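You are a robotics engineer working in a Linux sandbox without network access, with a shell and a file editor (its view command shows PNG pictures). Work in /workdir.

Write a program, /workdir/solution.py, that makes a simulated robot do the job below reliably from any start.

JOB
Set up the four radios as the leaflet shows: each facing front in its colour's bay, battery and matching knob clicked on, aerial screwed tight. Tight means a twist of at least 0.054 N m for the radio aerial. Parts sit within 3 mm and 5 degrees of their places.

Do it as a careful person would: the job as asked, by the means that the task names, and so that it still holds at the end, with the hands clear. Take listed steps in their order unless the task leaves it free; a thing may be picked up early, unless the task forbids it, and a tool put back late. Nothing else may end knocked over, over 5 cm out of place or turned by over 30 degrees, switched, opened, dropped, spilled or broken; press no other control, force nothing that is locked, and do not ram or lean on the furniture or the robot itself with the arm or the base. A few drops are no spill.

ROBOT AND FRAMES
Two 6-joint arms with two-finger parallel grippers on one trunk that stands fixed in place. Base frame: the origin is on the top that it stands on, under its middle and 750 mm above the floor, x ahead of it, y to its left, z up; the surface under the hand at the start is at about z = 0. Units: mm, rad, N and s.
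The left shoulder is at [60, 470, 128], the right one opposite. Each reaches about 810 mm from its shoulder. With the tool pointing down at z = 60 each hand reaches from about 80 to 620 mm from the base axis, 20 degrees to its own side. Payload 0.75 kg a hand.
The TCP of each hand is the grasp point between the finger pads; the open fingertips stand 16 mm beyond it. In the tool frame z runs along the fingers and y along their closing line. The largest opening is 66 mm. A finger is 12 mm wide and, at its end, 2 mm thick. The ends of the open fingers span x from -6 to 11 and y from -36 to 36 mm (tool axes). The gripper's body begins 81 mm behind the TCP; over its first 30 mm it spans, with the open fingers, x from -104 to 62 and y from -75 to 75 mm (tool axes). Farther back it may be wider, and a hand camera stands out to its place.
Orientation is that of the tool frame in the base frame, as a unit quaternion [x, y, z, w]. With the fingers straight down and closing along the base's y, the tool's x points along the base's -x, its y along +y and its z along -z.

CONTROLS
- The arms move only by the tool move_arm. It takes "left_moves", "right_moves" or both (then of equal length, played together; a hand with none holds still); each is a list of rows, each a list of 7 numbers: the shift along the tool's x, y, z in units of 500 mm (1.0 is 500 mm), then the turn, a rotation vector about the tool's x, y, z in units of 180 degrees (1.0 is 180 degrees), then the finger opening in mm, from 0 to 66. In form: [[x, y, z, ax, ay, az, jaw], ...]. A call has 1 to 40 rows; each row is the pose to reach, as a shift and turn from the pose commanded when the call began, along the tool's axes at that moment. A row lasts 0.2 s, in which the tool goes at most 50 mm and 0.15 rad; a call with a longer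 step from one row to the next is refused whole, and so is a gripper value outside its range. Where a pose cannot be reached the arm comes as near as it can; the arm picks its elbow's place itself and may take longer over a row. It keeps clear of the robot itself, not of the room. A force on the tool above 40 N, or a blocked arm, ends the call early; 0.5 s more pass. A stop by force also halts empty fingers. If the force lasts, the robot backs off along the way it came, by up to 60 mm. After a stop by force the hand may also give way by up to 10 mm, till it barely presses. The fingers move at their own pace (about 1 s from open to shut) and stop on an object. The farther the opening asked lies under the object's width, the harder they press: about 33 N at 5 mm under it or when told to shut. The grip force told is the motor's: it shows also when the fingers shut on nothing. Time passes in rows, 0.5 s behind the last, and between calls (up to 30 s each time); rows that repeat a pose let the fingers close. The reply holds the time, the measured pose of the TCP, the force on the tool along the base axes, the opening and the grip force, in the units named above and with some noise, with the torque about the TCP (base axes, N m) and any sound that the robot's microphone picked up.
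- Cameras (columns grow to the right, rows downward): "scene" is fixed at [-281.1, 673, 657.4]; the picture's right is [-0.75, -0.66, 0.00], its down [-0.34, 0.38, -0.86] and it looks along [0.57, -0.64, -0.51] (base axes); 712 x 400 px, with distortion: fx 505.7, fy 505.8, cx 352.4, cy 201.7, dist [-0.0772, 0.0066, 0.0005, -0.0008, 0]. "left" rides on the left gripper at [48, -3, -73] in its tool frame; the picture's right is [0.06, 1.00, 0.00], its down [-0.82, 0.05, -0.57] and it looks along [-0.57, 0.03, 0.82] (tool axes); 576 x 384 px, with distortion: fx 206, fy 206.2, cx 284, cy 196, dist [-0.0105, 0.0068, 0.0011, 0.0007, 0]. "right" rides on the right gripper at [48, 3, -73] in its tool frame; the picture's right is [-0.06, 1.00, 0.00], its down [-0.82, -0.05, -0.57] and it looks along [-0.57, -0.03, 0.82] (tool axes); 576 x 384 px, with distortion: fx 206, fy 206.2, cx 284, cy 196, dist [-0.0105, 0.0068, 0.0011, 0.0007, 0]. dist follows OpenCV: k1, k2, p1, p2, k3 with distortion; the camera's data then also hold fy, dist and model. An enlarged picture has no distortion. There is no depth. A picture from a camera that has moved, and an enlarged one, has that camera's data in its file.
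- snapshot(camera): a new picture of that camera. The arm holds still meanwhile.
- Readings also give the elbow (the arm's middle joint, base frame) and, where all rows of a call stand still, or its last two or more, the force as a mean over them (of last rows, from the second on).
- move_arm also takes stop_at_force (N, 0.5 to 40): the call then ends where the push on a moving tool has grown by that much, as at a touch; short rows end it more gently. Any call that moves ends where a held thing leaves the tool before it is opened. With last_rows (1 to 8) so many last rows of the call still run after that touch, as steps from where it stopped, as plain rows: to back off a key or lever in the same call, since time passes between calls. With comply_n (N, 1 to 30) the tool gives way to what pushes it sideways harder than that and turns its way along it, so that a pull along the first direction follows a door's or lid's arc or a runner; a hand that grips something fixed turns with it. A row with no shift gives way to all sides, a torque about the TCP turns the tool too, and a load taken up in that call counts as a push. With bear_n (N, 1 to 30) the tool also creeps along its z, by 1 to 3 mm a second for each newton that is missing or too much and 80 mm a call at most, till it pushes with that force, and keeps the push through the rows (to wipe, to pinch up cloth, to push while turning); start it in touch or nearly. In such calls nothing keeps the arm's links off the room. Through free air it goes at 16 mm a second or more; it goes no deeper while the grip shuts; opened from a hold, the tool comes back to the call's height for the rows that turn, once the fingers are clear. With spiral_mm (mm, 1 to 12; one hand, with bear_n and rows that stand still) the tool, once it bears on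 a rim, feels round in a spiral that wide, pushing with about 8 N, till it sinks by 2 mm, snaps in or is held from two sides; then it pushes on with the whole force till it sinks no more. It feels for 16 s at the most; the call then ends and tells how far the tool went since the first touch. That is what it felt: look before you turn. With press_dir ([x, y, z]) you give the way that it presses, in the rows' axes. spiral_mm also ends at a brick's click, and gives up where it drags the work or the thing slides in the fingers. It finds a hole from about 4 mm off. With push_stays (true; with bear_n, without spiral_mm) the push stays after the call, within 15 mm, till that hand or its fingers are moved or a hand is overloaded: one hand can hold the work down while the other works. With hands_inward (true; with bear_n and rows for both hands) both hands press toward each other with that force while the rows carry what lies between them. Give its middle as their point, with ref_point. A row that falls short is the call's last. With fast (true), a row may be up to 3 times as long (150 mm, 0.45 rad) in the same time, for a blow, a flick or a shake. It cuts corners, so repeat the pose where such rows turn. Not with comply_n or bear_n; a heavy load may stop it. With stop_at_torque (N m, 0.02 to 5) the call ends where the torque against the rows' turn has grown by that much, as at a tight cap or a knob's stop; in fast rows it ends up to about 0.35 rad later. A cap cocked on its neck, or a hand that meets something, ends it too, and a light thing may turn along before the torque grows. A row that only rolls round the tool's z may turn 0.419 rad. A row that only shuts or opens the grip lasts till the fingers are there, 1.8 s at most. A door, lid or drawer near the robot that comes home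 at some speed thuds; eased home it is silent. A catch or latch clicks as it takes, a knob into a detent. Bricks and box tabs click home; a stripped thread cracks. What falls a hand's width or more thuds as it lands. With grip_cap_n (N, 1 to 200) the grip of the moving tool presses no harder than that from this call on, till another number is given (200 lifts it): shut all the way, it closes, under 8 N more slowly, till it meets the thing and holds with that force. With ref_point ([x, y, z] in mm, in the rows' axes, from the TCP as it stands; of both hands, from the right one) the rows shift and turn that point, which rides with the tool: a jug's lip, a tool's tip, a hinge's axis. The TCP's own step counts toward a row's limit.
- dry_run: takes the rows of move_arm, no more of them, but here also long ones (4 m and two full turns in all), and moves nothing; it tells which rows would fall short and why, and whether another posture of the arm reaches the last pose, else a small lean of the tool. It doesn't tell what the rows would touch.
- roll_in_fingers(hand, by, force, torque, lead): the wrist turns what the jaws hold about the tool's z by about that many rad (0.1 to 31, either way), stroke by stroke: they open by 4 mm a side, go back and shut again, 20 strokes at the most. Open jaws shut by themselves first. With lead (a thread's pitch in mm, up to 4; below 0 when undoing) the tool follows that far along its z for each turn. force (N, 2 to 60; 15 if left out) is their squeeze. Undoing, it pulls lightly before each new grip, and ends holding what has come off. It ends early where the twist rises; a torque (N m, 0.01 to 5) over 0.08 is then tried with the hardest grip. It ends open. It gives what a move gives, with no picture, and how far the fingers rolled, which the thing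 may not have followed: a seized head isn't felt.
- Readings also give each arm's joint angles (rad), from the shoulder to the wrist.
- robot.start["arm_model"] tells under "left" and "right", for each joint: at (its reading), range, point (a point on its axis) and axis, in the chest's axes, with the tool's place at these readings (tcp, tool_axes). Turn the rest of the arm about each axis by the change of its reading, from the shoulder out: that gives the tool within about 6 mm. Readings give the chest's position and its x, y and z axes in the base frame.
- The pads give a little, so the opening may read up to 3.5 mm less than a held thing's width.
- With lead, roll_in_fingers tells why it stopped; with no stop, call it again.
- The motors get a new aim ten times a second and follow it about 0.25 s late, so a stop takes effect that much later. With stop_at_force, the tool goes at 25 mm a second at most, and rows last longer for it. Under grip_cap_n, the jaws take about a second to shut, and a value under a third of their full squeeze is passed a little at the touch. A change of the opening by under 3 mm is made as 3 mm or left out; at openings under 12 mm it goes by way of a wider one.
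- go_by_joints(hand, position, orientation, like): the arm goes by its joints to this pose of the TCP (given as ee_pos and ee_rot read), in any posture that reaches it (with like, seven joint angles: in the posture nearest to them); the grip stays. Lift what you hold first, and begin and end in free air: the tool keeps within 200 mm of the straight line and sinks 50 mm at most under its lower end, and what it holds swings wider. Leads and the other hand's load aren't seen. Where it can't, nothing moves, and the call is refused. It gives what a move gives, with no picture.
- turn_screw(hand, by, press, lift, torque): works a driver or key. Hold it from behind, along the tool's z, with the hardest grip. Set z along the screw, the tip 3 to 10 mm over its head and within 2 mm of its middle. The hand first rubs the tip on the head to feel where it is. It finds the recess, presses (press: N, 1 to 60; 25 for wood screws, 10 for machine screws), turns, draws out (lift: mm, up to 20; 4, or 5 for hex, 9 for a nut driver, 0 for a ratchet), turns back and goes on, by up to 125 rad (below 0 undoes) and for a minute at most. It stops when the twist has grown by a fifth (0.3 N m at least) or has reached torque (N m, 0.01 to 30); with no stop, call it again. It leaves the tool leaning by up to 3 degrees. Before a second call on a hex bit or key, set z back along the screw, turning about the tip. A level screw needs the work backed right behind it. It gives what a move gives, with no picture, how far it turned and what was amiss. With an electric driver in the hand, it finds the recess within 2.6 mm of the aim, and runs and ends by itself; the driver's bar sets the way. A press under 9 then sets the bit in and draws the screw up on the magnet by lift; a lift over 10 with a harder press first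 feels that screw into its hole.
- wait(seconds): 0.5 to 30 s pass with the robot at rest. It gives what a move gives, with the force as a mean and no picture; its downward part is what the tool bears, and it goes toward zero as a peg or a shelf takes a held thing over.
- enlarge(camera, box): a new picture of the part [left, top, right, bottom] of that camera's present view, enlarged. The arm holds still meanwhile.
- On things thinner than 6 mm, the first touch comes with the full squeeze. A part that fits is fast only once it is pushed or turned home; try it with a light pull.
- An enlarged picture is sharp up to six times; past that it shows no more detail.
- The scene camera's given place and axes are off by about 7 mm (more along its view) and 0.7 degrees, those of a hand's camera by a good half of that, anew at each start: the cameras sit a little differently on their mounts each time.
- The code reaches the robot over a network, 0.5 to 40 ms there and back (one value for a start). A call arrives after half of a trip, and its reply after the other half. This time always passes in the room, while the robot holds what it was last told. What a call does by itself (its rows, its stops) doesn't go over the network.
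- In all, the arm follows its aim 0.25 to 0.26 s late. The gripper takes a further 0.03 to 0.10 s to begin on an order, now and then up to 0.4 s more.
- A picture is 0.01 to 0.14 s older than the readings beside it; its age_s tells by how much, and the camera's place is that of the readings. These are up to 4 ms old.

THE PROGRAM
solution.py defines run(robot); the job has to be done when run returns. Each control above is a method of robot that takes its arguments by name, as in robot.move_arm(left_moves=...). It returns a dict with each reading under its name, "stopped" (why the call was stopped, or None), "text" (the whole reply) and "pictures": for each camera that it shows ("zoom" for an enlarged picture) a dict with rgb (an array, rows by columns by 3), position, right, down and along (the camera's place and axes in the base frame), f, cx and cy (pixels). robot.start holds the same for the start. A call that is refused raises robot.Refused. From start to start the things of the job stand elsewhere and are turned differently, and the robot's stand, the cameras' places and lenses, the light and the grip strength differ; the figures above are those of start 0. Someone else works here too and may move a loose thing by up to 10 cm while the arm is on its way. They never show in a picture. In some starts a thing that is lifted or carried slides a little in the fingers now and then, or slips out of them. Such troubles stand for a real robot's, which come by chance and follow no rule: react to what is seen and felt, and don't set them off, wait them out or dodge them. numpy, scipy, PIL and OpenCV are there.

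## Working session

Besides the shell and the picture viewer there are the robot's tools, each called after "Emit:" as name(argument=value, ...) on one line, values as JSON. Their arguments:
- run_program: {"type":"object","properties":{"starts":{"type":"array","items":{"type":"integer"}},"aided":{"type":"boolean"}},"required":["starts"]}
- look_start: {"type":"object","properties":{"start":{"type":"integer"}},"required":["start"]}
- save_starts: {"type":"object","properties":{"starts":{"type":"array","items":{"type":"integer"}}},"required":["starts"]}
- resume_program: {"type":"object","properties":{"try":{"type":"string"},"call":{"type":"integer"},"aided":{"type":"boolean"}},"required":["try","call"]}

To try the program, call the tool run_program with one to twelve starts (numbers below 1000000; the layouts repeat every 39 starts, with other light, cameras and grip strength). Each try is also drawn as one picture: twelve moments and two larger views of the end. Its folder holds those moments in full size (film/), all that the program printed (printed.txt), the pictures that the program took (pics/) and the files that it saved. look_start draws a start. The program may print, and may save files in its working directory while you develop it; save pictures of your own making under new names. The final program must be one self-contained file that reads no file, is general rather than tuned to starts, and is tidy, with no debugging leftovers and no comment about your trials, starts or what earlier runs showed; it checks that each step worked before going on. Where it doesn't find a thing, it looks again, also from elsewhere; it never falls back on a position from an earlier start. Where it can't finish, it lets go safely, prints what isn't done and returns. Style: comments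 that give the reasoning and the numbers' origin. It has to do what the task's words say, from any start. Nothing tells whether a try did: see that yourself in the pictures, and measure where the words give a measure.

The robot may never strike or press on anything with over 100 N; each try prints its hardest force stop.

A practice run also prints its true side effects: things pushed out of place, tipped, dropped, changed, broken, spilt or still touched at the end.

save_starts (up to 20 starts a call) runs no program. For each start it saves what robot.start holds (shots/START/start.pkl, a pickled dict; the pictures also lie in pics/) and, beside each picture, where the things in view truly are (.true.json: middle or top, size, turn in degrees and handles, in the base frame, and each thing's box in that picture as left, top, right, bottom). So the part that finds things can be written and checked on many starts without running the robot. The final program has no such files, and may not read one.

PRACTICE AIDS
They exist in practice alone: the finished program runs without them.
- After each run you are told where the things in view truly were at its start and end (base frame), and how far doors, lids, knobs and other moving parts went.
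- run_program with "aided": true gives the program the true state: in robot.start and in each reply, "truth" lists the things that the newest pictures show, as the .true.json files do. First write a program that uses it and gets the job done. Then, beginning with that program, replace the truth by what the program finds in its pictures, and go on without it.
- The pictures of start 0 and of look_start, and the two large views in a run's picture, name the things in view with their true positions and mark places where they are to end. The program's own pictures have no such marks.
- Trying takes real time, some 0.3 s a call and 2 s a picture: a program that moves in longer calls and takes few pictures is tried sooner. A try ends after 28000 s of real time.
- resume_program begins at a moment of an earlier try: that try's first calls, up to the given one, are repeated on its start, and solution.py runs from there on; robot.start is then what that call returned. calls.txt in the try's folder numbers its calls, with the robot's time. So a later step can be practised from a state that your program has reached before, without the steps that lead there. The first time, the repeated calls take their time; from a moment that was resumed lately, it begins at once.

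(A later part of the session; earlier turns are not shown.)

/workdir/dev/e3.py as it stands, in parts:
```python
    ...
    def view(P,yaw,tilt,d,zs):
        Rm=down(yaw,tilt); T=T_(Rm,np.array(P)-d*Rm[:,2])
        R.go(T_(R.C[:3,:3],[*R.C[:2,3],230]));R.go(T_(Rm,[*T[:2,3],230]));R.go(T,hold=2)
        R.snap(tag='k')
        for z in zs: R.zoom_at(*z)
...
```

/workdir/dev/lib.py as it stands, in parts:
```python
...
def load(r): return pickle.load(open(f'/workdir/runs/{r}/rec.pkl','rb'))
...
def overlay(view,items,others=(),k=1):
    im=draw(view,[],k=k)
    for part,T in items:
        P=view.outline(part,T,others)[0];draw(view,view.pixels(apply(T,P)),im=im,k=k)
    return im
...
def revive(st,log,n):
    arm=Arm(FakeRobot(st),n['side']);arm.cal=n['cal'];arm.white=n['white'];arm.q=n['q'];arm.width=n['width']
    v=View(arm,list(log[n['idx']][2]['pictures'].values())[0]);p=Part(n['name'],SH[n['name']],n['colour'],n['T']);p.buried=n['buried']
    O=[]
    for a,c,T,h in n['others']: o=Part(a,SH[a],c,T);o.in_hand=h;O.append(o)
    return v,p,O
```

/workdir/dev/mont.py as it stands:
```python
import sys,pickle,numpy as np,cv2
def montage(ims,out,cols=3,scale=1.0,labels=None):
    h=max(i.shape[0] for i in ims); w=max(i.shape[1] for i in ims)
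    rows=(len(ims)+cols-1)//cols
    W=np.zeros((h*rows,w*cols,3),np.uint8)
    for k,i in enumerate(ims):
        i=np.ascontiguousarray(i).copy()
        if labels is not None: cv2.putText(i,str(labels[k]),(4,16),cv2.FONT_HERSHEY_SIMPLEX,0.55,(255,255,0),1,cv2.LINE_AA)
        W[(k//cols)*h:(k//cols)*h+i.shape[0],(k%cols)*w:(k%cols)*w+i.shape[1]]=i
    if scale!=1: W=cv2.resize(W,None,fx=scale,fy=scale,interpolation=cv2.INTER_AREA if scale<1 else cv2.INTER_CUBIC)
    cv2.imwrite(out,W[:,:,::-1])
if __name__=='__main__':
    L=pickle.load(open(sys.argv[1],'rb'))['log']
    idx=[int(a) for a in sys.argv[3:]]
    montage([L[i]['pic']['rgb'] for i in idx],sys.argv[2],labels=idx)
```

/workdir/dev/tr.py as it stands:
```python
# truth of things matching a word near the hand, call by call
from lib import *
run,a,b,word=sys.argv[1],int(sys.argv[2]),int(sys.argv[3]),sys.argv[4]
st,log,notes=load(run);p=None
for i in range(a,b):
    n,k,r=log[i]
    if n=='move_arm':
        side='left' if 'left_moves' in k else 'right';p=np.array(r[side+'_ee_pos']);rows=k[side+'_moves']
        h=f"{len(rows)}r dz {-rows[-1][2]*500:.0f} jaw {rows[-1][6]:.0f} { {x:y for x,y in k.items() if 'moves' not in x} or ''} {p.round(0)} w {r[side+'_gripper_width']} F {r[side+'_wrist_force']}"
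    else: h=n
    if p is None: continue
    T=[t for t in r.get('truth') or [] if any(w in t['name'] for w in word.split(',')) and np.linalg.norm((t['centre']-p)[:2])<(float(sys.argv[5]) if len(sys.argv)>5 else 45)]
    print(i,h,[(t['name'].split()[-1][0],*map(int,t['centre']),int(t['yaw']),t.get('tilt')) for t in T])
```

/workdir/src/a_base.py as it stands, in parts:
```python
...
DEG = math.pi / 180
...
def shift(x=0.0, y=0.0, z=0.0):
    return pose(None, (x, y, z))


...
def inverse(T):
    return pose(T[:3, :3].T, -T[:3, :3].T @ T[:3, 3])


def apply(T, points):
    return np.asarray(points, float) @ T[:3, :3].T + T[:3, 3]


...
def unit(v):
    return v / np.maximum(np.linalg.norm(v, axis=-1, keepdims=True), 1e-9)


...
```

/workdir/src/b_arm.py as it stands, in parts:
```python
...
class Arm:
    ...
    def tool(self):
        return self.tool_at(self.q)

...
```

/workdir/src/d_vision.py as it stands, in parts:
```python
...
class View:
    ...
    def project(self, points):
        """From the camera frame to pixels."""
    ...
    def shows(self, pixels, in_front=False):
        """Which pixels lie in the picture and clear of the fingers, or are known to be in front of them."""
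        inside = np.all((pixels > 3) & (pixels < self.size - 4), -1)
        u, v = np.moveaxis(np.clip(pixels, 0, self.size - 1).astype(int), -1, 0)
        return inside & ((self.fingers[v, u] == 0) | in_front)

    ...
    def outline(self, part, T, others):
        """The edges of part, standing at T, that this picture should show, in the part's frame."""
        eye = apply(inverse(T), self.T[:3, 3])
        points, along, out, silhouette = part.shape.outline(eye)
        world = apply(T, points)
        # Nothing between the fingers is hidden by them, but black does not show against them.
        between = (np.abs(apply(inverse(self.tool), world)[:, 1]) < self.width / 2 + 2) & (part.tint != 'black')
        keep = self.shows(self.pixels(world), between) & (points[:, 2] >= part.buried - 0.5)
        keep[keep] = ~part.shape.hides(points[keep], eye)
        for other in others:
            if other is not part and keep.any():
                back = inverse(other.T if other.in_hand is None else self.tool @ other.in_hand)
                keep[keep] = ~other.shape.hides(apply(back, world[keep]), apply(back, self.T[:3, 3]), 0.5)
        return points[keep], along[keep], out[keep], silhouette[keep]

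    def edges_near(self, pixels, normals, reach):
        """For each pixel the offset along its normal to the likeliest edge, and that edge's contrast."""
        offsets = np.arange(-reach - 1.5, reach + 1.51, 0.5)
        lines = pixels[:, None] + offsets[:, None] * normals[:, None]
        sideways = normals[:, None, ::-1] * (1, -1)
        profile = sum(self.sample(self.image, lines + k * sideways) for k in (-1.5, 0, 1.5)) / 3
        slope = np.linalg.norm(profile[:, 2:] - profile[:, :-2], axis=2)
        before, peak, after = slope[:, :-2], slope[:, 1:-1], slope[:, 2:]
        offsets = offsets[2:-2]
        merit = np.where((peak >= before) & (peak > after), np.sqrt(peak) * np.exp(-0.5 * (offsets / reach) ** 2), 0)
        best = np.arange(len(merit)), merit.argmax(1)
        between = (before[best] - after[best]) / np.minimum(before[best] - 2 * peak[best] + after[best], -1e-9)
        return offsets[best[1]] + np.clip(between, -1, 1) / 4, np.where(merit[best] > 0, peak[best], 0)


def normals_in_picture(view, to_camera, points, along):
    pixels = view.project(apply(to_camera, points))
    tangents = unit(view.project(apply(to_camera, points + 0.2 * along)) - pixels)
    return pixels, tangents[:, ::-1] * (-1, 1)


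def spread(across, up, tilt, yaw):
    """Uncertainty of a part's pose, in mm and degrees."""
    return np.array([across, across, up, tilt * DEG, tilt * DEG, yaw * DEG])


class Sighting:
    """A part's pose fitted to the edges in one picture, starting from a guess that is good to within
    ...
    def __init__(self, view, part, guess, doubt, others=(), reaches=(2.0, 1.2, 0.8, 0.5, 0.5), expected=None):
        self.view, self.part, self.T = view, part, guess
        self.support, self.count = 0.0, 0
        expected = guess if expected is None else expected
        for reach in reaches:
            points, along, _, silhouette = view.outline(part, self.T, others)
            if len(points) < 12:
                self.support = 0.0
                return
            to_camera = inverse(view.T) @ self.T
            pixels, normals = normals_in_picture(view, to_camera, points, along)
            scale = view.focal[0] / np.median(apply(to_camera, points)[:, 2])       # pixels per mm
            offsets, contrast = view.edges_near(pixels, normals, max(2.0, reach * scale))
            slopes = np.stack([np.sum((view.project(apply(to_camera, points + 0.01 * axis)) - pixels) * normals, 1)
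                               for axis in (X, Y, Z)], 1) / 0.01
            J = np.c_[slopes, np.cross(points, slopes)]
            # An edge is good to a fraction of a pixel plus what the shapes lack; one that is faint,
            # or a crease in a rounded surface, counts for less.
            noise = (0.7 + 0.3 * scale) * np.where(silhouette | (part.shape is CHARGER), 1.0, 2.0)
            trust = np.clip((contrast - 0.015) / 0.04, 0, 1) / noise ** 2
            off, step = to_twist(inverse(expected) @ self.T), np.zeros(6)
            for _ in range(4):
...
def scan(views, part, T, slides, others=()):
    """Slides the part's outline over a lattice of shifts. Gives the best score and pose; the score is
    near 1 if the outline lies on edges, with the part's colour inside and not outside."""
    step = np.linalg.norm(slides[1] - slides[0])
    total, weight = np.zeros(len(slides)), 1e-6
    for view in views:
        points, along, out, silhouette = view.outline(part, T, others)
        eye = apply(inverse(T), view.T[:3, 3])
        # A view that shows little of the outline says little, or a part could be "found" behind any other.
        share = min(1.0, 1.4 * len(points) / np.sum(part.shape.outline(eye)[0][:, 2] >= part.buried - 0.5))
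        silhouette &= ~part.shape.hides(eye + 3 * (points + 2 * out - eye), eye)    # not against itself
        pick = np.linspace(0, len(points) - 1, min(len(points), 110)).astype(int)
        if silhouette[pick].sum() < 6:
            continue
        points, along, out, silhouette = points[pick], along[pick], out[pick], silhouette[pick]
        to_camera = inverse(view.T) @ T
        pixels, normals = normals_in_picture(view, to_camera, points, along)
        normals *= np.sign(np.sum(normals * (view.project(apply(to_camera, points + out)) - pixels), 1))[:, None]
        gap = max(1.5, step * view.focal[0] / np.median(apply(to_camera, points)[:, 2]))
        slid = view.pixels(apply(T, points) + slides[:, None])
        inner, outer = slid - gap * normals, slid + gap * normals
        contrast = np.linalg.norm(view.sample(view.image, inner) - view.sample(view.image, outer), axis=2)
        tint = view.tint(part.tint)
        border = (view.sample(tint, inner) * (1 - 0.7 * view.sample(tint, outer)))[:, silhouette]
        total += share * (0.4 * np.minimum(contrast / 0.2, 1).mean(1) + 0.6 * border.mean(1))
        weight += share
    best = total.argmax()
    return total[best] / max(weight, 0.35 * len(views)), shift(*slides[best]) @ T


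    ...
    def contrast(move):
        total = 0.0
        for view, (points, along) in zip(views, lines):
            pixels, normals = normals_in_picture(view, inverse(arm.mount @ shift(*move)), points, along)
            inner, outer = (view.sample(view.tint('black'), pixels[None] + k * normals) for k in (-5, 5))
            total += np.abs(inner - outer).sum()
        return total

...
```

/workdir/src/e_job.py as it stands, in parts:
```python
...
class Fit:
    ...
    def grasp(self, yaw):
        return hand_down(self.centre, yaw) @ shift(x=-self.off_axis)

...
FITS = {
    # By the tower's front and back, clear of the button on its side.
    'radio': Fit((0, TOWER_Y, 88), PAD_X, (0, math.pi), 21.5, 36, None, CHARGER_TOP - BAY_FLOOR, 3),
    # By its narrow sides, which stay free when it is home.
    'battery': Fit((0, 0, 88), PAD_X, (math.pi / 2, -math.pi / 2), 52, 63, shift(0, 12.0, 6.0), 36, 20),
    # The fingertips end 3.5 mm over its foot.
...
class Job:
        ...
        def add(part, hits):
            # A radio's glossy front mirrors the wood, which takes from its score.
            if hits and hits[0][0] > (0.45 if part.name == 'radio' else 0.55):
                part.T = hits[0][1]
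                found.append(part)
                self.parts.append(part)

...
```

```bash
cd /workdir; awk -F'[][]' '$2>=308 && $2<=362' runs/026_start9/log.txt | grep -v 'sight.*charger' | cut -c1-150; cd dev;  python tr.py 026_start9 316 336 blue 45
```

```text
[311]     glide [ 0.4 -0.3  0. ] [ 0.4 -0.2  0.2] [0.1 0.3 0.6]
[312]     sight 67 battery held sup 0.81 n 104 d [ 0.   1.   0.1  0.8 -0.   0.2]
[313]     sight 68 blue radio  sup 0.90 n 166 d [0.  0.1 0.1 0.  0.  0.1]
[313]    rel [-0.3  0.7 44.9  0.6 -0.5]
[318]     glide [ 0.2 -0.6 -1.1] [0.7 0.4 0. ] [-0.6  0.1  1.5]
[319]      press 6 {} tip [ 289.4 -185.4   38.7] F [ 0.3 -1.3  3.2] w 51.2 t 383.2
[320]     sight 69 battery held sup 0.69 n 65 d [ 0.  -0.3 -0.1 -0.2 -0.   0. ]
[321]     sight 70 battery held sup 0.82 n 66 d [ 0.1 -2.   0.  -1.4 -0.1 -0. ]
[322]     sight 71 blue radio  sup 0.87 n 167 d [-0.3 -0.1  0.2  0.   0.   0.3]
[322]    rel [ 0.6  7.  19.8  5.3 -1. ]
[324]     glide [ 0.2 -0.  -1.7] [-0.   1.1 -0.1] [-1.3 -3.2 -2.1]
[325]     sight 72 battery held sup 0.75 n 84 d [-0.7 -3.1  0.  -2.1  0.5  0.3]
[326]     sight 73 blue radio  sup 0.45 n 167 d [ 1.  -7.8 -0.6  0.1  0.   1.1]
[328]    rel [-0.9 -3.4 47.7 -0.8  0.8]
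[333]     glide [-0.5 -0.9 -4.4] [ 0.3 -0.1 -0.1] [2.1 3.7 5.4]
[334]   !! move_arm ['the right tool went since the first touch: [-3.3, 0.3, -3.2]']
[334]      press 6 {'spiral_mm': 2} tip [ 288.4 -183.6   50.9] F [-1.1 -5.3  0.3] w 51.2 t 407.4
[335]      press 6 {} tip [ 288.8 -183.5   50.7] F [ 0.4 -4.5  6.7] w 51.2 t 410.3
[336]     sight 76 battery held sup 0.53 n 76 d [-0.5 -1.3  0.1 -1.5  0.3  1. ]
[337]     sight 77 battery held sup 0.73 n 77 d [ 0.1  0.3 -0.1  0.1 -0.1 -0.1]
[338]     sight 78 blue radio  sup 0.51 n 159 d [ 5.7 -4.2  0.2  0.3 -0.1  9.3]
[340]    rel [ -1.1 -20.6  33.7 -13.3  -0.1]
[342]     glide [ 1.9 -3.4 -6.6] [-0.9 -2.9 -1.4] [ 2.5  2.9 -0.6]
[343]     sight 81 battery held sup 0.51 n 108 d [ 1.9  2.9  0.   2.  -1.4 -1.7]
[344]     sight 82 blue radio  sup 0.36 n 168 d [-1.8  1.  -0.8  0.2 -0.   0.5]
[346]    rel [-1.1  0.7 51.5 -0.9 -0.5]
[352]     glide [-0.8 -0.2 -5.6] [0.2 0.4 0.2] [-0.4 -0.8  8.3]
[353]   !! move_arm ['the right tool went since the first touch: [0.7, -1.4, -21.7]', 'stopped in row 3 (right hand): it sank and bears again, or is h
[353]      press 6 {'spiral_mm': 3} tip [ 287.2 -186.2   33.7] F [-1.1 -0.9  2.3] w 51.2 t 438.6
[354]     sight 85 battery held sup 0.84 n 62 d [-0.7  0.3  0.2  0.1  0.5  0.7]
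[355]     sight 86 blue radio  sup 0.86 n 170 d [-0.5  0.5  0.7 -0.2  0.2  0.5]
[355]    rel [ 0.6 -2.1 14.2 -1.5  0.4]
[361]   !! move_arm ['heard: snap']
316 1r dz -3 jaw 0  [ 283. -185.  139.] w 51.2 F [0.2, -0.9, 0.8] [('r', 269, -184, 66, -90, 0)]
317 1r dz -2 jaw 0  [ 283. -185.  138.] w 51.2 F [-0.6, 0.1, 1.5] [('r', 269, -184, 66, -90, 0)]
318 12r dz -0 jaw 0 {'bear_n': 6} [ 283. -185.  125.] w 51.2 F [0.3, -1.3, 3.2] [('r', 269, -184, 66, -90, 0)]
319 enlarge [('r', 269, -184, 66, -90, 0)]
320 enlarge [('r', 269, -184, 66, -90, 0)]
321 enlarge [('r', 269, -184, 66, -90, 0)]
322 6r dz 41 jaw 0  [ 282. -185.  147.] w 51.2 F [0.6, 0.6, -3.4] [('r', 267, -185, 87, -90, 1)]
323 1r dz -6 jaw 0  [ 282. -186.  153.] w 51.2 F [-1.3, -3.2, -2.1] [('r', 264, -184, 94, -89, 3)]
324 enlarge [('r', 264, -184, 94, -89, 3)]
325 enlarge [('r', 264, -184, 94, -89, 3)]
326 snapshot [('r', 263, -184, 94, -89, 3)]
327 enlarge [('r', 263, -184, 94, -89, 3)]
328 1r dz -2 jaw 0  [ 286. -187.  151.] w 51.2 F [-1.7, -2.2, -3.2] [('r', 267, -186, 92, -90, 2)]
329 1r dz -3 jaw 0  [ 285. -184.  149.] w 51.2 F [-2.5, -2.8, -3.1] [('r', 266, -183, 90, -90, 2)]
330 1r dz -2 jaw 0  [ 285. -184.  147.] w 51.2 F [-1.8, -1.4, -1.9] [('r', 266, -183, 88, -90, 2)]
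331 1r dz -2 jaw 0  [ 286. -184.  145.] w 51.2 F [-0.7, -2.1, -1.0] [('r', 268, -184, 86, -90, 3)]
332 1r dz -1 jaw 0  [ 285. -184.  140.] w 51.2 F [2.1, 3.7, 5.4] [('r', 268, -183, 86, -90, 4)]
333 3r dz -0 jaw 0 {'bear_n': 6, 'spiral_mm': 2} [ 282. -184.  137.] w 51.2 F [-1.1, -5.3, 0.3] [('r', 262, -183, 86, -89, 10)]
334 12r dz -0 jaw 0 {'bear_n': 6} [ 282. -184.  137.] w 51.2 F [0.4, -4.5, 6.7] [('r', 262, -183, 86, -89, 10)]
335 enlarge [('r', 262, -183, 86, -89, 10)]
```

```bash
cd /workdir; awk -F'[][]' '$2>=628 && $2<=692' runs/026_start9/log.txt | grep -v 'sight.*charger' | cut -c1-150; cd dev;  python tr.py 026_start9 632 680 aerial 45 | grep -v enlarge | cut -c1-150
```

```text
[631]     glide [0.9 0.4 0.3] [0.2 0.1 0.1] [0.7 0.4 0.4]
[634]     sight 141 aerial held sup 0.48 n 25 d [-0.7  0.   0.  -0.  -0.1 -0. ]
[635]     sight 142 aerial held sup 0.34 n 32 d [ 0.1  0.5 -0.  -0.1  0.   0. ]
[636]     sight 143 aerial held sup 0.54 n 28 d [ 0.   0.5 -0.  -0.1 -0.   0. ]
[636]   picked True right aerial w 12.5 [ 2.7 -0.2 28.6]
[640]     sight 144 aerial held sup 0.70 n 50 d [ 0.4  1.4 -0.1 -0.4  0.2  0. ]
[641]     sight 145 aerial held sup 0.80 n 45 d [-0.2  0.2  0.1  0.4  0.1 -0. ]
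[642]     sight 146 green radio  sup 0.89 n 133 d [ 0.2  0.1  0.5 -0.  -0.   0.4]
[642]    rel [-0.1 -3.3 31.1  0.5 -1.1]
[647]     glide [ 0.3  0.4 -2.1] [-0.9  0.6 -0.6] [0.8 1.3 5.1]
[648]     sight 147 aerial held sup 0.68 n 47 d [0.  0.1 0.1 0.4 0.3 0. ]
[649]     sight 148 aerial held sup 0.77 n 47 d [-0.  0. -0. -0.  0.  0.]
[650]     sight 149 green radio  sup 0.84 n 115 d [-0.   0.3 -0.3  0.1 -0.  -0.3]
[650]    rel [ 0.6  0.6 14.9 -1.1  0.8]
[651]     glide [ -0.4   0.3 -13.4] [-0.8  0.6  0.2] [-1.  -2.5 11.5]
[652]   !! move_arm ['the right tool went since the first touch: [-0.2, 0.9, -3.7]']
[652]      press 6 {'spiral_mm': 2} tip [268.2 -94.1 122.4] F [-1.7 -0.9  3. ] w 12.5 t 784.9
[653]      press 6 {} tip [267.9 -94.1 122.2] F [-1.7  0.4  8. ] w 12.5 t 787.8
[654]     sight 150 aerial held sup 0.74 n 53 d [ 0.2  0.5 -0.1 -0.   0.5  0. ]
[655]     sight 151 green radio  sup 0.93 n 110 d [-0.7  1.   0.4 -0.4  0.   0.1]
[655]    rel [ 0.2 -2.4 10.8  0.3  0.8]
[657]     glide [0.8 1.5 2.7] [ 1.4 -0.6 -0.1] [-1.9 -1.9 -1.8]
[658]     sight 152 aerial held sup 0.77 n 48 d [-0.1  0.  -0.   0.  -0.2  0. ]
[659]     sight 153 green radio  sup 0.88 n 113 d [ 0.8 -0.2  1.  -0.4  0.1  0.4]
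[659]    rel [ 0.5 -1.4 11.8  1.9 -0.6]
[661]     glide [-0.5 -1.7 -8.9] [ 0.1 -0.4  0.1] [-3.2 -2.  17.1]
[662]   !! move_arm ['the right tool went since the first touch: [-1.4, -0.2, -1.2]']
[662]      press 6 {'spiral_mm': 2} tip [269.2 -93.7 121.7] F [-0.8 -1.9  2.9] w 12.5 t 808.9
[663]      press 6 {} tip [269.3 -93.7 121.6] F [-0.8 -2.3  4.2] w 12.5 t 811.8
[664]     sight 154 aerial held sup 0.68 n 50 d [-0.1 -0.2  0.1  0.3 -0.1  0. ]
[665]     sight 155 green radio  sup 0.90 n 111 d [-1.2  0.2 -0.2 -0.3 -0.1 -1.4]
[665]    rel [ 0.5 -1.8  9.3  1.1 -0.9]
[667]     glide [ 1.1  0.  -2. ] [ 0.9 -0.4  0.2] [-1.1 -1.4 -3. ]
[668]     sight 156 aerial held sup 0.70 n 50 d [ 0.1  0.2 -0.2 -1.   0.3 -0. ]
[669]     sight 157 green radio  sup 0.65 n 113 d [ 0.5  0.3  0.5 -0.4 -0.2 -3.5]
[669]    rel [ 0.6 -3.3 16.7  1.3  1.3]
[672]     glide [ -0.3  -0.5 -11.2] [ 0.4 -0.3 -0.2] [-3.6 -6.1  4.2]
[673]   !! move_arm ['the right tool went since the first touch: [-2.3, -2.3, -4.7]']
[673]      press 6 {'spiral_mm': 3} tip [271.2 -94.5 120.8] F [ 0.7 -0.5 -0.2] w 12.5 t 834.4
[674]      press 6 {} tip [269.5 -93.9 120.3] F [-0.6 -2.6  4.4] w 12.5 t 837.3
[675]     sight 158 aerial held sup 0.73 n 51 d [-0.2 -0.5 -0.1 -0.3  0.3  0. ]
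[676]     sight 159 green radio  sup 0.86 n 110 d [-0.1 -0.9 -0.5 -0.2  0.1  3.7]
[676]    rel [ 0.4 -1.8  7.7  0.7  0.7]
[679]     glide [-0.   0.1  0. ] [ 1.3 -0.6  0.3] [-2.1 -3.2 -2.6]
[680]     sight 160 aerial held sup 0.62 n 48 d [-0.1 -0.2 -0.  -0.1 -0.2  0. ]
[681]     sight 161 aerial held sup 0.78 n 49 d [ 0.1 -0.3 -0.1 -0.3 -0.2  0. ]
[682]     sight 162 green radio  sup 0.67 n 111 d [ 0.4  0.9  0.3 -0.4 -0.2 -4.5]
[682]    rel [ 0.7 -1.7 11.9  0.8  1.3]
[685]     glide [ 0.  -1.  -4.6] [ 0.4 -0.5 -0.3] [-3.  -5.8  4.1]
[686]   !! move_arm ['the right tool went since the first touch: [-6.2, 0.2, -3.3]']
[686]      press 6 {'spiral_mm': 3} tip [267.7 -91.9 115.6] F [-1.2 -3.9 -2.8] w 12.5 t 861.1
[687]     sight 163 aerial held sup 0.80 n 46 d [-0.3 -0.9 -0.3 -1.7  0.6  0. ]
[688]     sight 164 green radio  sup 0.79 n 109 d [-0.9 -2.3 -0.4  0.4 -0.2  3.5]
[688]    rel [-0.  -2.1  3.   1.2  0.8]
[689]      roll 1.82 -> 1.82 F [-1.  -4.6 -0.2] Tq -0.01 w 12.5 g 32.9
632 5r dz 33 jaw 0  [ 222. -278.   66.] w 12.5 F [-0.2, -0.3, -2.0] [('a', 223, -274, 63, -90, 1)]
636 8r dz 112 jaw 0  [ 221. -281.  177.] w 12.5 F [-0.1, 0.7, -2.1] [('a', 223, -277, 174, -90, 1)]
637 19r dz -12 jaw 0  [262. -96. 177.] w 12.5 F [-1.0, -2.6, -2.1] [('a', 259, -93, 173, 15, 0)]
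638 1r dz -5 jaw 0  [264. -96. 165.] w 12.5 F [1.4, 3.2, 0.4] [('a', 260, -93, 161, 15, 0)]
642 1r dz -3 jaw 0  [267. -97. 162.] w 12.5 F [2.0, 3.4, 1.3] [('a', 264, -94, 158, 15, 1)]
643 1r dz -3 jaw 0  [267. -96. 161.] w 12.5 F [1.3, 3.4, 1.3] [('a', 264, -93, 157, 15, 1)]
644 1r dz -5 jaw 0  [267. -97. 155.] w 12.5 F [1.3, 2.4, 1.3] [('a', 263, -94, 151, 15, 1)]
645 1r dz -2 jaw 0  [266. -97. 154.] w 12.5 F [2.1, 3.0, 1.1] [('a', 263, -94, 150, 15, 1)]
646 1r dz -4 jaw 0  [266. -97. 151.] w 12.5 F [0.8, 1.3, 5.1] [('a', 263, -94, 148, 15, 2)]
650 1r dz -16 jaw 0  [266. -97. 151.] w 12.5 F [-1.0, -2.5, 11.5] [('a', 263, -94, 148, 15, 2)]
651 3r dz -0 jaw 0 {'bear_n': 6, 'spiral_mm': 2} [266. -96. 148.] w 12.5 F [-1.7, -0.9, 3.0] [('a', 263, -93, 145, 15, 1)]
652 12r dz -0 jaw 0 {'bear_n': 6} [266. -96. 148.] w 12.5 F [-1.7, 0.4, 8.0] [('a', 263, -93, 145, 15, 1)]
655 3r dz 21 jaw 0  [265. -97. 155.] w 12.5 F [-0.1, -0.3, -4.1] [('a', 262, -95, 152, 15, 1)]
656 1r dz -14 jaw 0  [268. -97. 150.] w 12.5 F [-1.9, -1.9, -1.8] [('a', 265, -94, 146, 15, 2)]
659 1r dz -1 jaw 0  [269. -97. 149.] w 12.5 F [-4.2, -4.5, -1.2] [('a', 266, -94, 145, 15, 2)]
660 1r dz -11 jaw 0  [270. -95. 148.] w 12.5 F [-3.2, -2.0, 17.1] [('a', 267, -92, 145, 15, 3)]
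661 3r dz -0 jaw 0 {'bear_n': 6, 'spiral_mm': 2} [268. -95. 147.] w 12.5 F [-0.8, -1.9, 2.9] [('a', 265, -92, 145, 12, 2)]
662 12r dz -0 jaw 0 {'bear_n': 6} [268. -95. 147.] w 12.5 F [-0.8, -2.3, 4.2] [('a', 265, -92, 145, 12, 2)]
665 3r dz 23 jaw 0  [268. -96. 155.] w 12.5 F [0.1, -1.0, -4.1] [('a', 264, -93, 153, 12, 2)]
666 1r dz 0 jaw 0  [269. -95. 155.] w 12.5 F [-1.1, -1.4, -3.0] [('a', 266, -92, 153, 12, 2)]
669 1r dz -15 jaw 0  [272. -94. 152.] w 12.5 F [-2.9, -6.3, -1.0] [('a', 269, -91, 149, 12, 4)]
670 1r dz -1 jaw 0  [272. -94. 151.] w 12.5 F [-3.6, -5.9, -0.4] [('a', 269, -91, 149, 12, 4)]
671 1r dz -4 jaw 0  [273. -94. 151.] w 12.5 F [-3.6, -6.1, 4.2] [('a', 270, -91, 149, 12, 4)]
672 3r dz -0 jaw 0 {'bear_n': 6, 'spiral_mm': 3} [271. -96. 146.] w 12.5 F [0.7, -0.5, -0.2] [('a', 267, -93, 146, 10, 3)]
673 12r dz -0 jaw 0 {'bear_n': 6} [269. -95. 146.] w 12.5 F [-0.6, -2.6, 4.4] [('a', 265, -92, 145, 10, 2)]
676 3r dz 24 jaw 0  [269. -95. 160.] w 12.5 F [-1.0, -1.1, -3.8] [('a', 266, -92, 159, 10, 2)]
677 1r dz -14 jaw 0  [271. -95. 156.] w 12.5 F [-1.5, -1.8, -2.5] [('a', 267, -92, 155, 10, 3)]
678 1r dz -1 jaw 0  [271. -95. 154.] w 12.5 F [-2.1, -3.2, -2.6] [('a', 267, -92, 153, 10, 3)]
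```

```bash
cd /workdir/dev; cat > ha.py <<'E'
from lib import *
ims=[];lab=[]
for run in ['026_start9','026_start11','026_start5','025_start4']:
    st,log,notes=load(run);N=[(i,n) for i,n in enumerate(notes) if n['name']=='aerial' and n['held']]
    for i,n in [N[0],N[len(N)//2],N[-1]]:
        v,p,O=revive(st,log,n);p.buried=0
        ims.append(overlay(v,[(p,p.T)],O));lab.append(f"{run[4:]} {i} {n['support']:.2f}")
montage(ims,'/workdir/pics/a.png',labels=lab,scale=0.85)
E
python ha.py
```

```text
(no output)
```

View /workdir/pics/a.png

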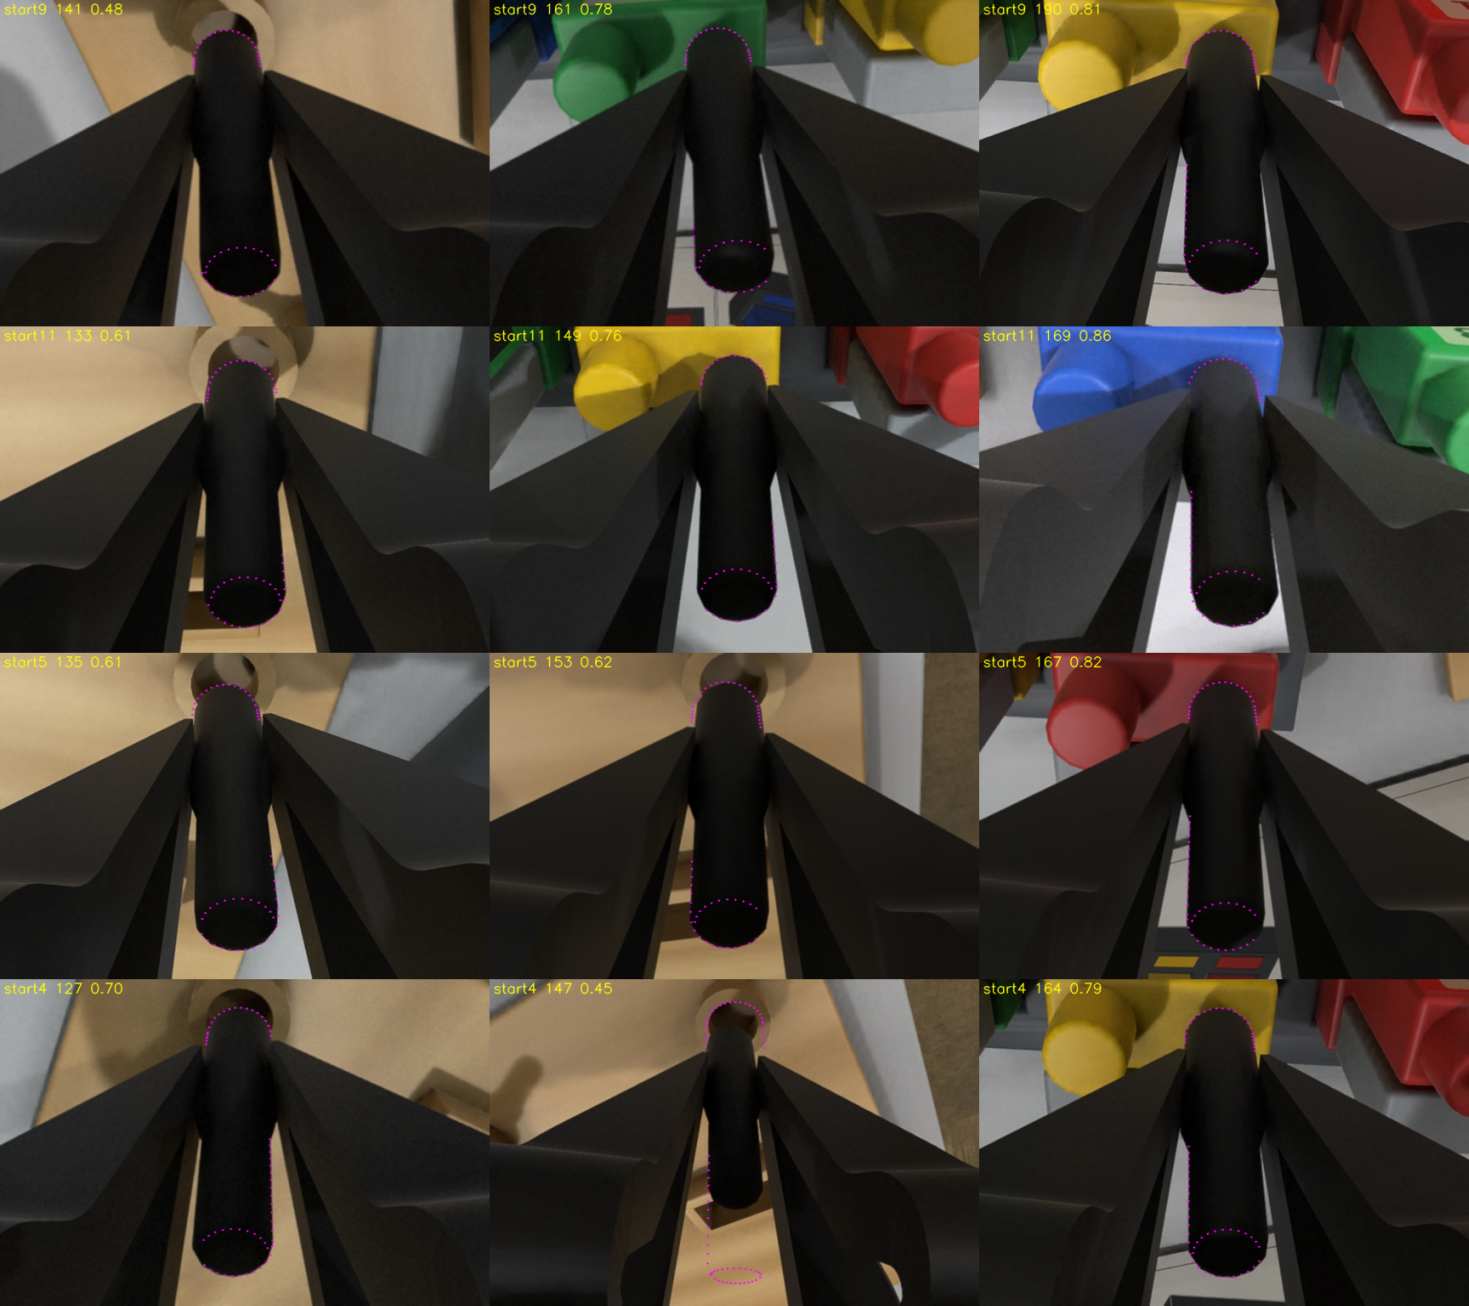

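```bash
cd /workdir; python - <<'E'
p='src/d_vision.py';s=open(p).read()
s=s.replace('''        # Nothing between the fingers is hidden by them, but black does not show against them.
        between = (np.abs(apply(inverse(self.tool), world)[:, 1]) < self.width / 2 + 2) & (part.tint != 'black')
        keep = self.shows(self.pixels(world), between) & (points[:, 2] >= part.buried - 0.5)
''','''        # Nothing between the fingers is hidden by them, but black shows only against the gap, and only in outline.
        black = part.tint == 'black'
        between = np.abs(apply(inverse(self.tool), world)[:, 1]) < self.width / 2 + (-0.5 if black else 2)
        keep = self.shows(self.pixels(world), between) & (points[:, 2] >= part.buried - 0.5) & (silhouette | (not black))
''')
s=s.replace('''    def edges_near(self, pixels, normals, reach):
        """For each pixel the offset along its normal to the likeliest edge, and that edge's contrast."""''','''    def edges_near(self, pixels, normals, reach, dark=False):
        """For each pixel the offset along its normal to the likeliest edge, and that edge's contrast.
        For a dark thing, only edges count that get lighter along the normal."""''')
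s=s.replace('''        slope = np.linalg.norm(profile[:, 2:] - profile[:, :-2], axis=2)
''','''        slope = profile[:, 2:] - profile[:, :-2]
        slope = np.linalg.norm(np.maximum(slope, 0) if dark else slope, axis=2)
''')
s=s.replace('''def normals_in_picture(view, to_camera, points, along):
    pixels = view.project(apply(to_camera, points))
    tangents = unit(view.project(apply(to_camera, points + 0.2 * along)) - pixels)
    return pixels, tangents[:, ::-1] * (-1, 1)
''','''def normals_in_picture(view, to_camera, points, along, out=None):
    """The pixels of edge points and the edges' normals there, on the side of `out` if that is given."""
    pixels = view.project(apply(to_camera, points))
    normals = unit(view.project(apply(to_camera, points + 0.2 * along)) - pixels)[:, ::-1] * (-1, 1)
    if out is not None:
        normals[np.sum(normals * (view.project(apply(to_camera, points + out)) - pixels), 1) < 0] *= -1
    return pixels, normals
''')
s=s.replace('''            points, along, _, silhouette = view.outline(part, self.T, others)''','''            points, along, out, silhouette = view.outline(part, self.T, others)''')
s=s.replace('''            pixels, normals = normals_in_picture(view, to_camera, points, along)
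            scale =''','''            pixels, normals = normals_in_picture(view, to_camera, points, along, out)
            scale =''')
s=s.replace("max(2.0, reach * scale))\n            slopes","max(2.0, reach * scale), part.tint == 'black')\n            slopes")
s=s.replace('''        pixels, normals = normals_in_picture(view, to_camera, points, along)
        normals *= np.sign(np.sum(normals * (view.project(apply(to_camera, points + out)) - pixels), 1))[:, None]
''','''        _, normals = normals_in_picture(view, to_camera, points, along, out)
''')
s=s.replace('''        share = min(1.0, 1.4 * len(points) / np.sum(part.shape.outline(eye)[0][:, 2] >= part.buried - 0.5))
''','''        whole, _, _, rim = part.shape.outline(eye)
        share = min(1.0, 1.4 * silhouette.sum() / np.sum(rim & (whole[:, 2] >= part.buried - 0.5)))
''')
open(p,'w').write(s)
E
cd dev; cat > ha2.py <<'E'
from lib import *
for run in sys.argv[1:]:
    st,log,notes=load(run);N=[(i,n) for i,n in enumerate(notes) if n['name']=='aerial' and n['held']];seen=set()
    for i,n in N:
        if n['idx'] in seen: continue
        seen.add(n['idx'])
        v,p,O=revive(st,log,n);p.buried=0
        if v.focal[0]>900: continue
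        # nominal pose in hand, keeping the part's own yaw
        G=FITS['aerial'].grasp(0);out=[]
        for dz,dbt in ((0,0.3),(0,3),(-4,3),(4,3),(8,.3),(16,.3)):
            s=Sighting(v,p,v.tool@shift(z=dz)@inverse(G),spread(2,dbt,1.5,3),O);h=inverse(v.tool)@s.T
            out.append(f"{s.support:.2f} z{h[2,3]:.1f}"+(f" x{h[0,3]:.1f} y{h[1,3]:.1f} t{h[0,2]/DEG:.1f},{h[1,2]/DEG:.1f} n{s.count}" if dz==0 and dbt==3 else ''))
        print(run[4:],i,' | '.join(out))
E
python ha2.py 026_start9 026_start11 026_start10 025_start4
```

```text
start9 141 0.94 z35.7 | 0.94 z33.7 x2.3 y-0.1 t0.1,-0.0 n65 | 0.94 z33.6 | 0.94 z33.8 | 0.50 z44.0 | 0.38 z52.0
start9 142 0.94 z35.7 | 0.94 z33.9 x2.2 y-0.1 t0.0,0.0 n65 | 0.94 z33.7 | 0.94 z34.0 | 0.49 z44.0 | 0.37 z52.0
start9 143 0.94 z35.7 | 0.94 z33.8 x2.2 y-0.1 t0.0,0.0 n66 | 0.94 z33.7 | 0.94 z33.9 | 0.49 z44.0 | 0.42 z52.0
start9 144 0.98 z35.7 | 0.98 z33.8 x2.3 y-0.1 t0.1,-0.0 n66 | 0.85 z32.6 | 0.97 z33.9 | 0.54 z44.0 | 0.44 z52.0
start9 145 1.00 z35.8 | 1.00 z33.9 x2.3 y-0.1 t0.0,-0.0 n66 | 0.88 z32.4 | 1.00 z34.0 | 0.56 z43.9 | 0.38 z52.0
start9 147 1.00 z35.7 | 1.00 z33.8 x2.3 y-0.1 t0.1,-0.0 n65 | 0.85 z32.3 | 1.00 z34.0 | 0.53 z44.0 | 0.38 z52.0
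start9 148 1.00 z35.7 | 1.00 z33.8 x2.3 y-0.1 t0.1,-0.0 n66 | 0.88 z32.2 | 1.00 z34.0 | 0.52 z44.0 | 0.36 z52.0
start9 150 0.91 z35.7 | 1.00 z33.2 x3.2 y-0.4 t-1.7,0.8 n67 | 1.00 z33.1 | 0.77 z36.6 | 0.53 z44.0 | 0.33 z52.0
start9 152 0.97 z35.7 | 1.00 z33.3 x3.2 y-0.0 t-1.5,-0.3 n66 | 1.00 z33.1 | 0.78 z36.5 | 0.53 z44.0 | 0.34 z52.0
start9 154 0.75 z36.0 | 0.98 z32.3 x3.3 y-0.2 t-1.5,0.4 n65 | 0.98 z32.2 | 0.68 z35.9 | 0.43 z44.0 | 0.27 z52.0
start9 156 0.75 z36.0 | 1.00 z32.3 x3.3 y-0.3 t-1.6,0.4 n66 | 1.00 z32.2 | 0.75 z36.3 | 0.56 z43.9 | 0.38 z52.0
start9 158 0.61 z36.0 | 0.98 z30.9 x3.4 y-0.4 t-0.7,0.9 n65 | 0.98 z30.8 | 0.63 z37.1 | 0.31 z44.0 | 0.21 z52.0
start9 160 0.70 z35.9 | 0.98 z31.0 x3.2 y-0.3 t-0.5,0.5 n65 | 0.98 z30.9 | 0.73 z35.2 | 0.40 z44.0 | 0.34 z52.0
start9 161 0.72 z35.9 | 1.00 z30.9 x3.3 y-0.2 t-0.5,0.5 n65 | 1.00 z30.8 | 0.73 z35.2 | 0.43 z44.0 | 0.33 z52.0
start9 163 0.55 z35.9 | 1.00 z30.1 x2.1 y-0.3 t3.1,0.8 n63 | 1.00 z30.0 | 0.47 z36.6 | 0.35 z44.0 | 0.32 z52.0
start9 167 0.82 z35.8 | 0.74 z33.7 x1.5 y-0.4 t0.5,0.2 n65 | 0.84 z33.6 | 0.48 z39.9 | 0.54 z44.0 | 0.39 z52.0
start9 168 1.00 z35.8 | 1.00 z33.8 x0.5 y-0.1 t1.3,-0.0 n61 | 1.00 z33.7 | 1.00 z33.9 | 0.42 z44.0 | 0.28 z52.0
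start9 170 1.00 z35.8 | 1.00 z33.7 x0.6 y-0.1 t1.4,-0.1 n61 | 1.00 z33.5 | 1.00 z33.8 | 0.54 z44.0 | 0.27 z52.0
start9 172 1.00 z35.8 | 1.00 z33.7 x0.6 y-0.2 t1.3,0.1 n61 | 1.00 z33.6 | 1.00 z33.9 | 0.39 z44.0 | 0.28 z52.0
start9 176 0.79 z35.9 | 0.79 z34.5 x2.9 y-0.3 t-0.4,0.5 n71 | 0.68 z32.7 | 0.79 z34.7 | 0.50 z44.0 | 0.44 z52.0
start9 177 0.98 z35.8 | 1.00 z34.5 x1.6 y-0.2 t0.8,0.3 n64 | 0.87 z31.8 | 0.98 z34.6 | 0.56 z43.9 | 0.48 z52.0
start9 179 0.98 z35.8 | 0.98 z34.5 x1.6 y-0.1 t0.8,0.2 n64 | 0.84 z31.8 | 0.98 z34.6 | 0.54 z44.0 | 0.38 z52.0
start9 181 0.98 z35.8 | 0.98 z34.5 x1.6 y-0.2 t0.8,0.3 n65 | 0.83 z31.6 | 0.98 z34.6 | 0.53 z44.0 | 0.31 z52.0
start9 185 0.81 z35.8 | 0.84 z34.5 x3.3 y-0.8 t-0.6,1.0 n70 | 0.67 z30.6 | 0.84 z34.6 | 0.49 z44.0 | 0.35 z52.0
start9 186 0.97 z35.8 | 0.98 z34.5 x1.6 y-0.1 t0.8,0.3 n65 | 0.98 z34.4 | 0.98 z34.7 | 0.54 z43.9 | 0.41 z52.0
start9 188 0.97 z35.8 | 0.98 z34.5 x1.6 y-0.1 t0.8,0.3 n64 | 0.98 z34.4 | 0.98 z34.7 | 0.54 z43.9 | 0.43 z52.0
start9 190 0.98 z35.8 | 1.00 z34.5 x1.7 y-0.1 t0.7,0.2 n65 | 0.98 z34.3 | 0.98 z34.7 | 0.53 z44.0 | 0.30 z52.0
start11 133 0.92 z35.8 | 0.92 z34.8 x1.0 y-0.1 t0.8,0.2 n63 | 0.83 z33.3 | 0.94 z35.0 | 0.51 z44.0 | 0.41 z52.0
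start11 134 1.00 z35.8 | 1.00 z34.9 x0.9 y-0.1 t0.9,0.1 n63 | 1.00 z34.7 | 1.00 z35.1 | 0.42 z44.0 | 0.37 z52.0
start11 136 1.00 z35.8 | 1.00 z34.9 x0.9 y-0.1 t0.9,0.1 n63 | 1.00 z34.7 | 1.00 z35.1 | 0.55 z44.0 | 0.29 z52.0
start11 138 0.98 z35.8 | 0.98 z33.9 x0.6 y0.1 t1.2,-0.5 n61 | 0.98 z33.7 | 0.98 z34.1 | 0.37 z44.0 | 0.30 z52.0
start11 142 0.57 z36.0 | 0.80 z32.7 x0.8 y0.1 t0.3,-0.2 n61 | 0.82 z32.5 | 0.60 z40.2 | 0.55 z44.0 | 0.40 z52.0
start11 143 0.51 z36.0 | 0.83 z32.8 x0.8 y0.0 t0.2,-0.1 n60 | 0.82 z32.6 | 0.45 z39.9 | 0.57 z44.0 | 0.40 z52.0
start11 144 0.52 z36.0 | 0.82 z32.7 x0.8 y0.0 t0.3,-0.1 n61 | 0.82 z32.6 | 0.52 z39.2 | 0.57 z44.0 | 0.40 z52.0
start11 145 0.97 z35.8 | 1.00 z32.9 x0.3 y-0.1 t0.6,-0.1 n58 | 1.00 z32.6 | 0.78 z34.2 | 0.34 z44.0 | 0.24 z52.0
start11 146 0.95 z35.8 | 1.00 z32.8 x0.3 y-0.1 t0.6,-0.0 n59 | 1.00 z32.6 | 0.78 z34.2 | 0.32 z44.0 | 0.26 z52.0
start11 147 0.73 z35.9 | 1.00 z32.7 x0.3 y-0.1 t0.7,-0.0 n59 | 1.00 z32.5 | 0.78 z33.9 | 0.35 z44.0 | 0.24 z52.0
start11 149 0.97 z35.8 | 1.00 z32.7 x0.3 y-0.1 t0.6,-0.1 n58 | 1.00 z32.6 | 0.80 z33.9 | 0.32 z44.0 | 0.27 z52.0
start11 151 0.82 z35.8 | 1.00 z32.3 x-0.6 y-0.1 t2.6,-0.1 n57 | 1.00 z32.1 | 0.58 z36.2 | 0.23 z44.0 | 0.21 z52.0
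start11 155 0.73 z35.8 | 0.81 z33.2 x3.4 y0.0 t-2.1,0.1 n67 | 0.76 z33.0 | 0.55 z37.9 | 0.46 z44.0 | 0.35 z52.0
start11 156 0.98 z35.8 | 0.98 z33.3 x0.3 y-0.1 t0.7,0.2 n61 | 0.98 z33.2 | 0.97 z33.4 | 0.49 z43.9 | 0.24 z52.0
start11 158 0.98 z35.8 | 1.00 z33.3 x0.3 y-0.1 t0.7,0.2 n60 | 1.00 z33.2 | 0.97 z33.4 | 0.49 z43.9 | 0.26 z52.0
start11 160 0.72 z35.9 | 0.94 z32.8 x0.8 y-0.6 t-0.3,1.2 n63 | 0.95 z32.6 | 0.58 z38.9 | 0.41 z44.0 | 0.32 z52.0
start11 164 0.81 z35.8 | 0.89 z33.0 x1.3 y-0.1 t0.8,0.2 n62 | 0.87 z32.8 | 0.87 z33.2 | 0.55 z44.0 | 0.37 z52.0
start11 165 0.92 z35.8 | 0.98 z33.1 x1.1 y0.0 t0.9,0.0 n61 | 0.98 z32.9 | 0.97 z33.3 | 0.51 z44.0 | 0.38 z52.0
start11 167 0.92 z35.8 | 0.98 z33.1 x1.1 y-0.0 t0.9,0.0 n62 | 0.98 z32.9 | 0.97 z33.3 | 0.52 z44.0 | 0.28 z52.0
start11 169 0.94 z35.8 | 0.98 z32.5 x1.1 y-0.5 t0.6,1.2 n63 | 0.98 z32.3 | 0.56 z36.3 | 0.41 z44.0 | 0.28 z52.0
start10 134 0.83 z35.9 | 0.83 z35.5 x0.7 y-0.2 t0.7,0.7 n64 | 0.84 z35.4 | 0.90 z35.4 | 0.64 z44.0 | 0.44 z52.0
start4 127 0.81 z35.6 | 0.93 z32.9 x5.2 y0.6 t-3.5,-1.1 n71 | 0.86 z33.1 | 0.68 z37.5 | 0.51 z43.9 | 0.43 z52.0
start4 128 0.97 z35.7 | 0.98 z33.2 x1.2 y0.2 t0.3,-0.7 n63 | 0.98 z33.1 | 0.75 z35.0 | 0.37 z44.0 | 0.33 z52.0
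start4 130 1.00 z35.7 | 1.00 z33.2 x1.1 y0.3 t0.3,-0.7 n63 | 1.00 z33.1 | 0.81 z34.5 | 0.53 z43.9 | 0.33 z52.0
start4 132 0.97 z35.7 | 1.00 z33.2 x1.2 y0.2 t0.4,-0.5 n64 | 1.00 z33.1 | 0.83 z34.3 | 0.47 z44.0 | 0.27 z52.0
start4 136 0.84 z35.9 | 0.84 z35.4 x2.9 y-0.0 t-0.8,-0.2 n69 | 0.68 z33.9 | 0.93 z35.1 | 0.61 z43.9 | 0.45 z52.0
start4 137 0.98 z35.9 | 0.98 z35.4 x1.1 y0.1 t0.8,-0.3 n66 | 0.88 z33.7 | 0.97 z35.5 | 0.51 z43.9 | 0.34 z52.0
start4 139 0.98 z35.9 | 1.00 z35.4 x1.1 y0.1 t0.8,-0.3 n66 | 0.83 z32.9 | 1.00 z35.5 | 0.54 z43.9 | 0.32 z52.0
start4 141 1.00 z35.9 | 1.00 z35.3 x1.3 y-0.0 t0.4,-0.0 n65 | 0.83 z32.5 | 0.82 z37.6 | 0.53 z44.0 | 0.34 z52.0
start4 145 0.85 z35.9 | 0.84 z34.6 x0.5 y0.1 t1.3,-0.3 n64 | 0.71 z32.4 | 0.56 z38.6 | 0.58 z44.0 | 0.44 z52.0
start4 146 0.83 z35.9 | 0.84 z34.7 x0.6 y0.0 t1.2,-0.3 n64 | 0.70 z32.7 | 0.55 z39.4 | 0.60 z44.0 | 0.41 z52.0
start4 147 0.84 z35.9 | 0.86 z34.8 x0.6 y-0.0 t1.1,-0.2 n64 | 0.71 z32.8 | 0.54 z39.4 | 0.46 z44.0 | 0.42 z52.0
start4 148 1.00 z35.9 | 1.00 z34.6 x0.6 y0.0 t1.2,-0.2 n64 | 0.81 z30.7 | 1.00 z34.9 | 0.31 z44.0 | 0.26 z52.0
start4 149 0.98 z35.9 | 1.00 z34.6 x0.6 y0.0 t1.2,-0.2 n65 | 0.81 z31.7 | 1.00 z34.8 | 0.33 z44.0 | 0.26 z52.0
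start4 151 1.00 z35.9 | 1.00 z34.6 x0.6 y0.0 t1.2,-0.2 n65 | 0.78 z31.3 | 1.00 z34.9 | 0.56 z43.9 | 0.34 z52.0
start4 153 0.98 z35.9 | 1.00 z34.9 x0.2 y-0.2 t1.7,0.4 n66 | 0.75 z32.1 | 0.98 z35.2 | 0.43 z44.0 | 0.33 z52.0
start4 157 0.77 z35.9 | 0.75 z35.1 x3.1 y-0.3 t-1.2,0.3 n71 | 0.68 z33.7 | 0.62 z40.1 | 0.51 z44.0 | 0.41 z52.0
start4 158 0.78 z35.9 | 0.78 z35.2 x1.3 y0.1 t0.5,-0.2 n69 | 0.69 z33.8 | 0.63 z39.6 | 0.55 z44.0 | 0.46 z52.0
start4 159 0.98 z35.9 | 0.98 z35.1 x0.8 y0.1 t1.0,-0.2 n65 | 0.86 z33.7 | 0.98 z35.3 | 0.46 z44.0 | 0.38 z52.0
start4 160 0.98 z35.9 | 0.98 z35.2 x0.8 y0.1 t1.0,-0.2 n66 | 0.80 z33.1 | 0.98 z35.4 | 0.40 z44.0 | 0.36 z52.0
start4 162 1.00 z35.9 | 1.00 z35.1 x0.8 y0.1 t1.0,-0.2 n66 | 0.81 z31.5 | 1.00 z35.4 | 0.56 z44.0 | 0.29 z52.0
start4 164 1.00 z35.9 | 1.00 z35.1 x0.8 y0.1 t1.0,-0.2 n66 | 1.00 z34.9 | 1.00 z35.3 | 0.51 z44.0 | 0.33 z52.0
```

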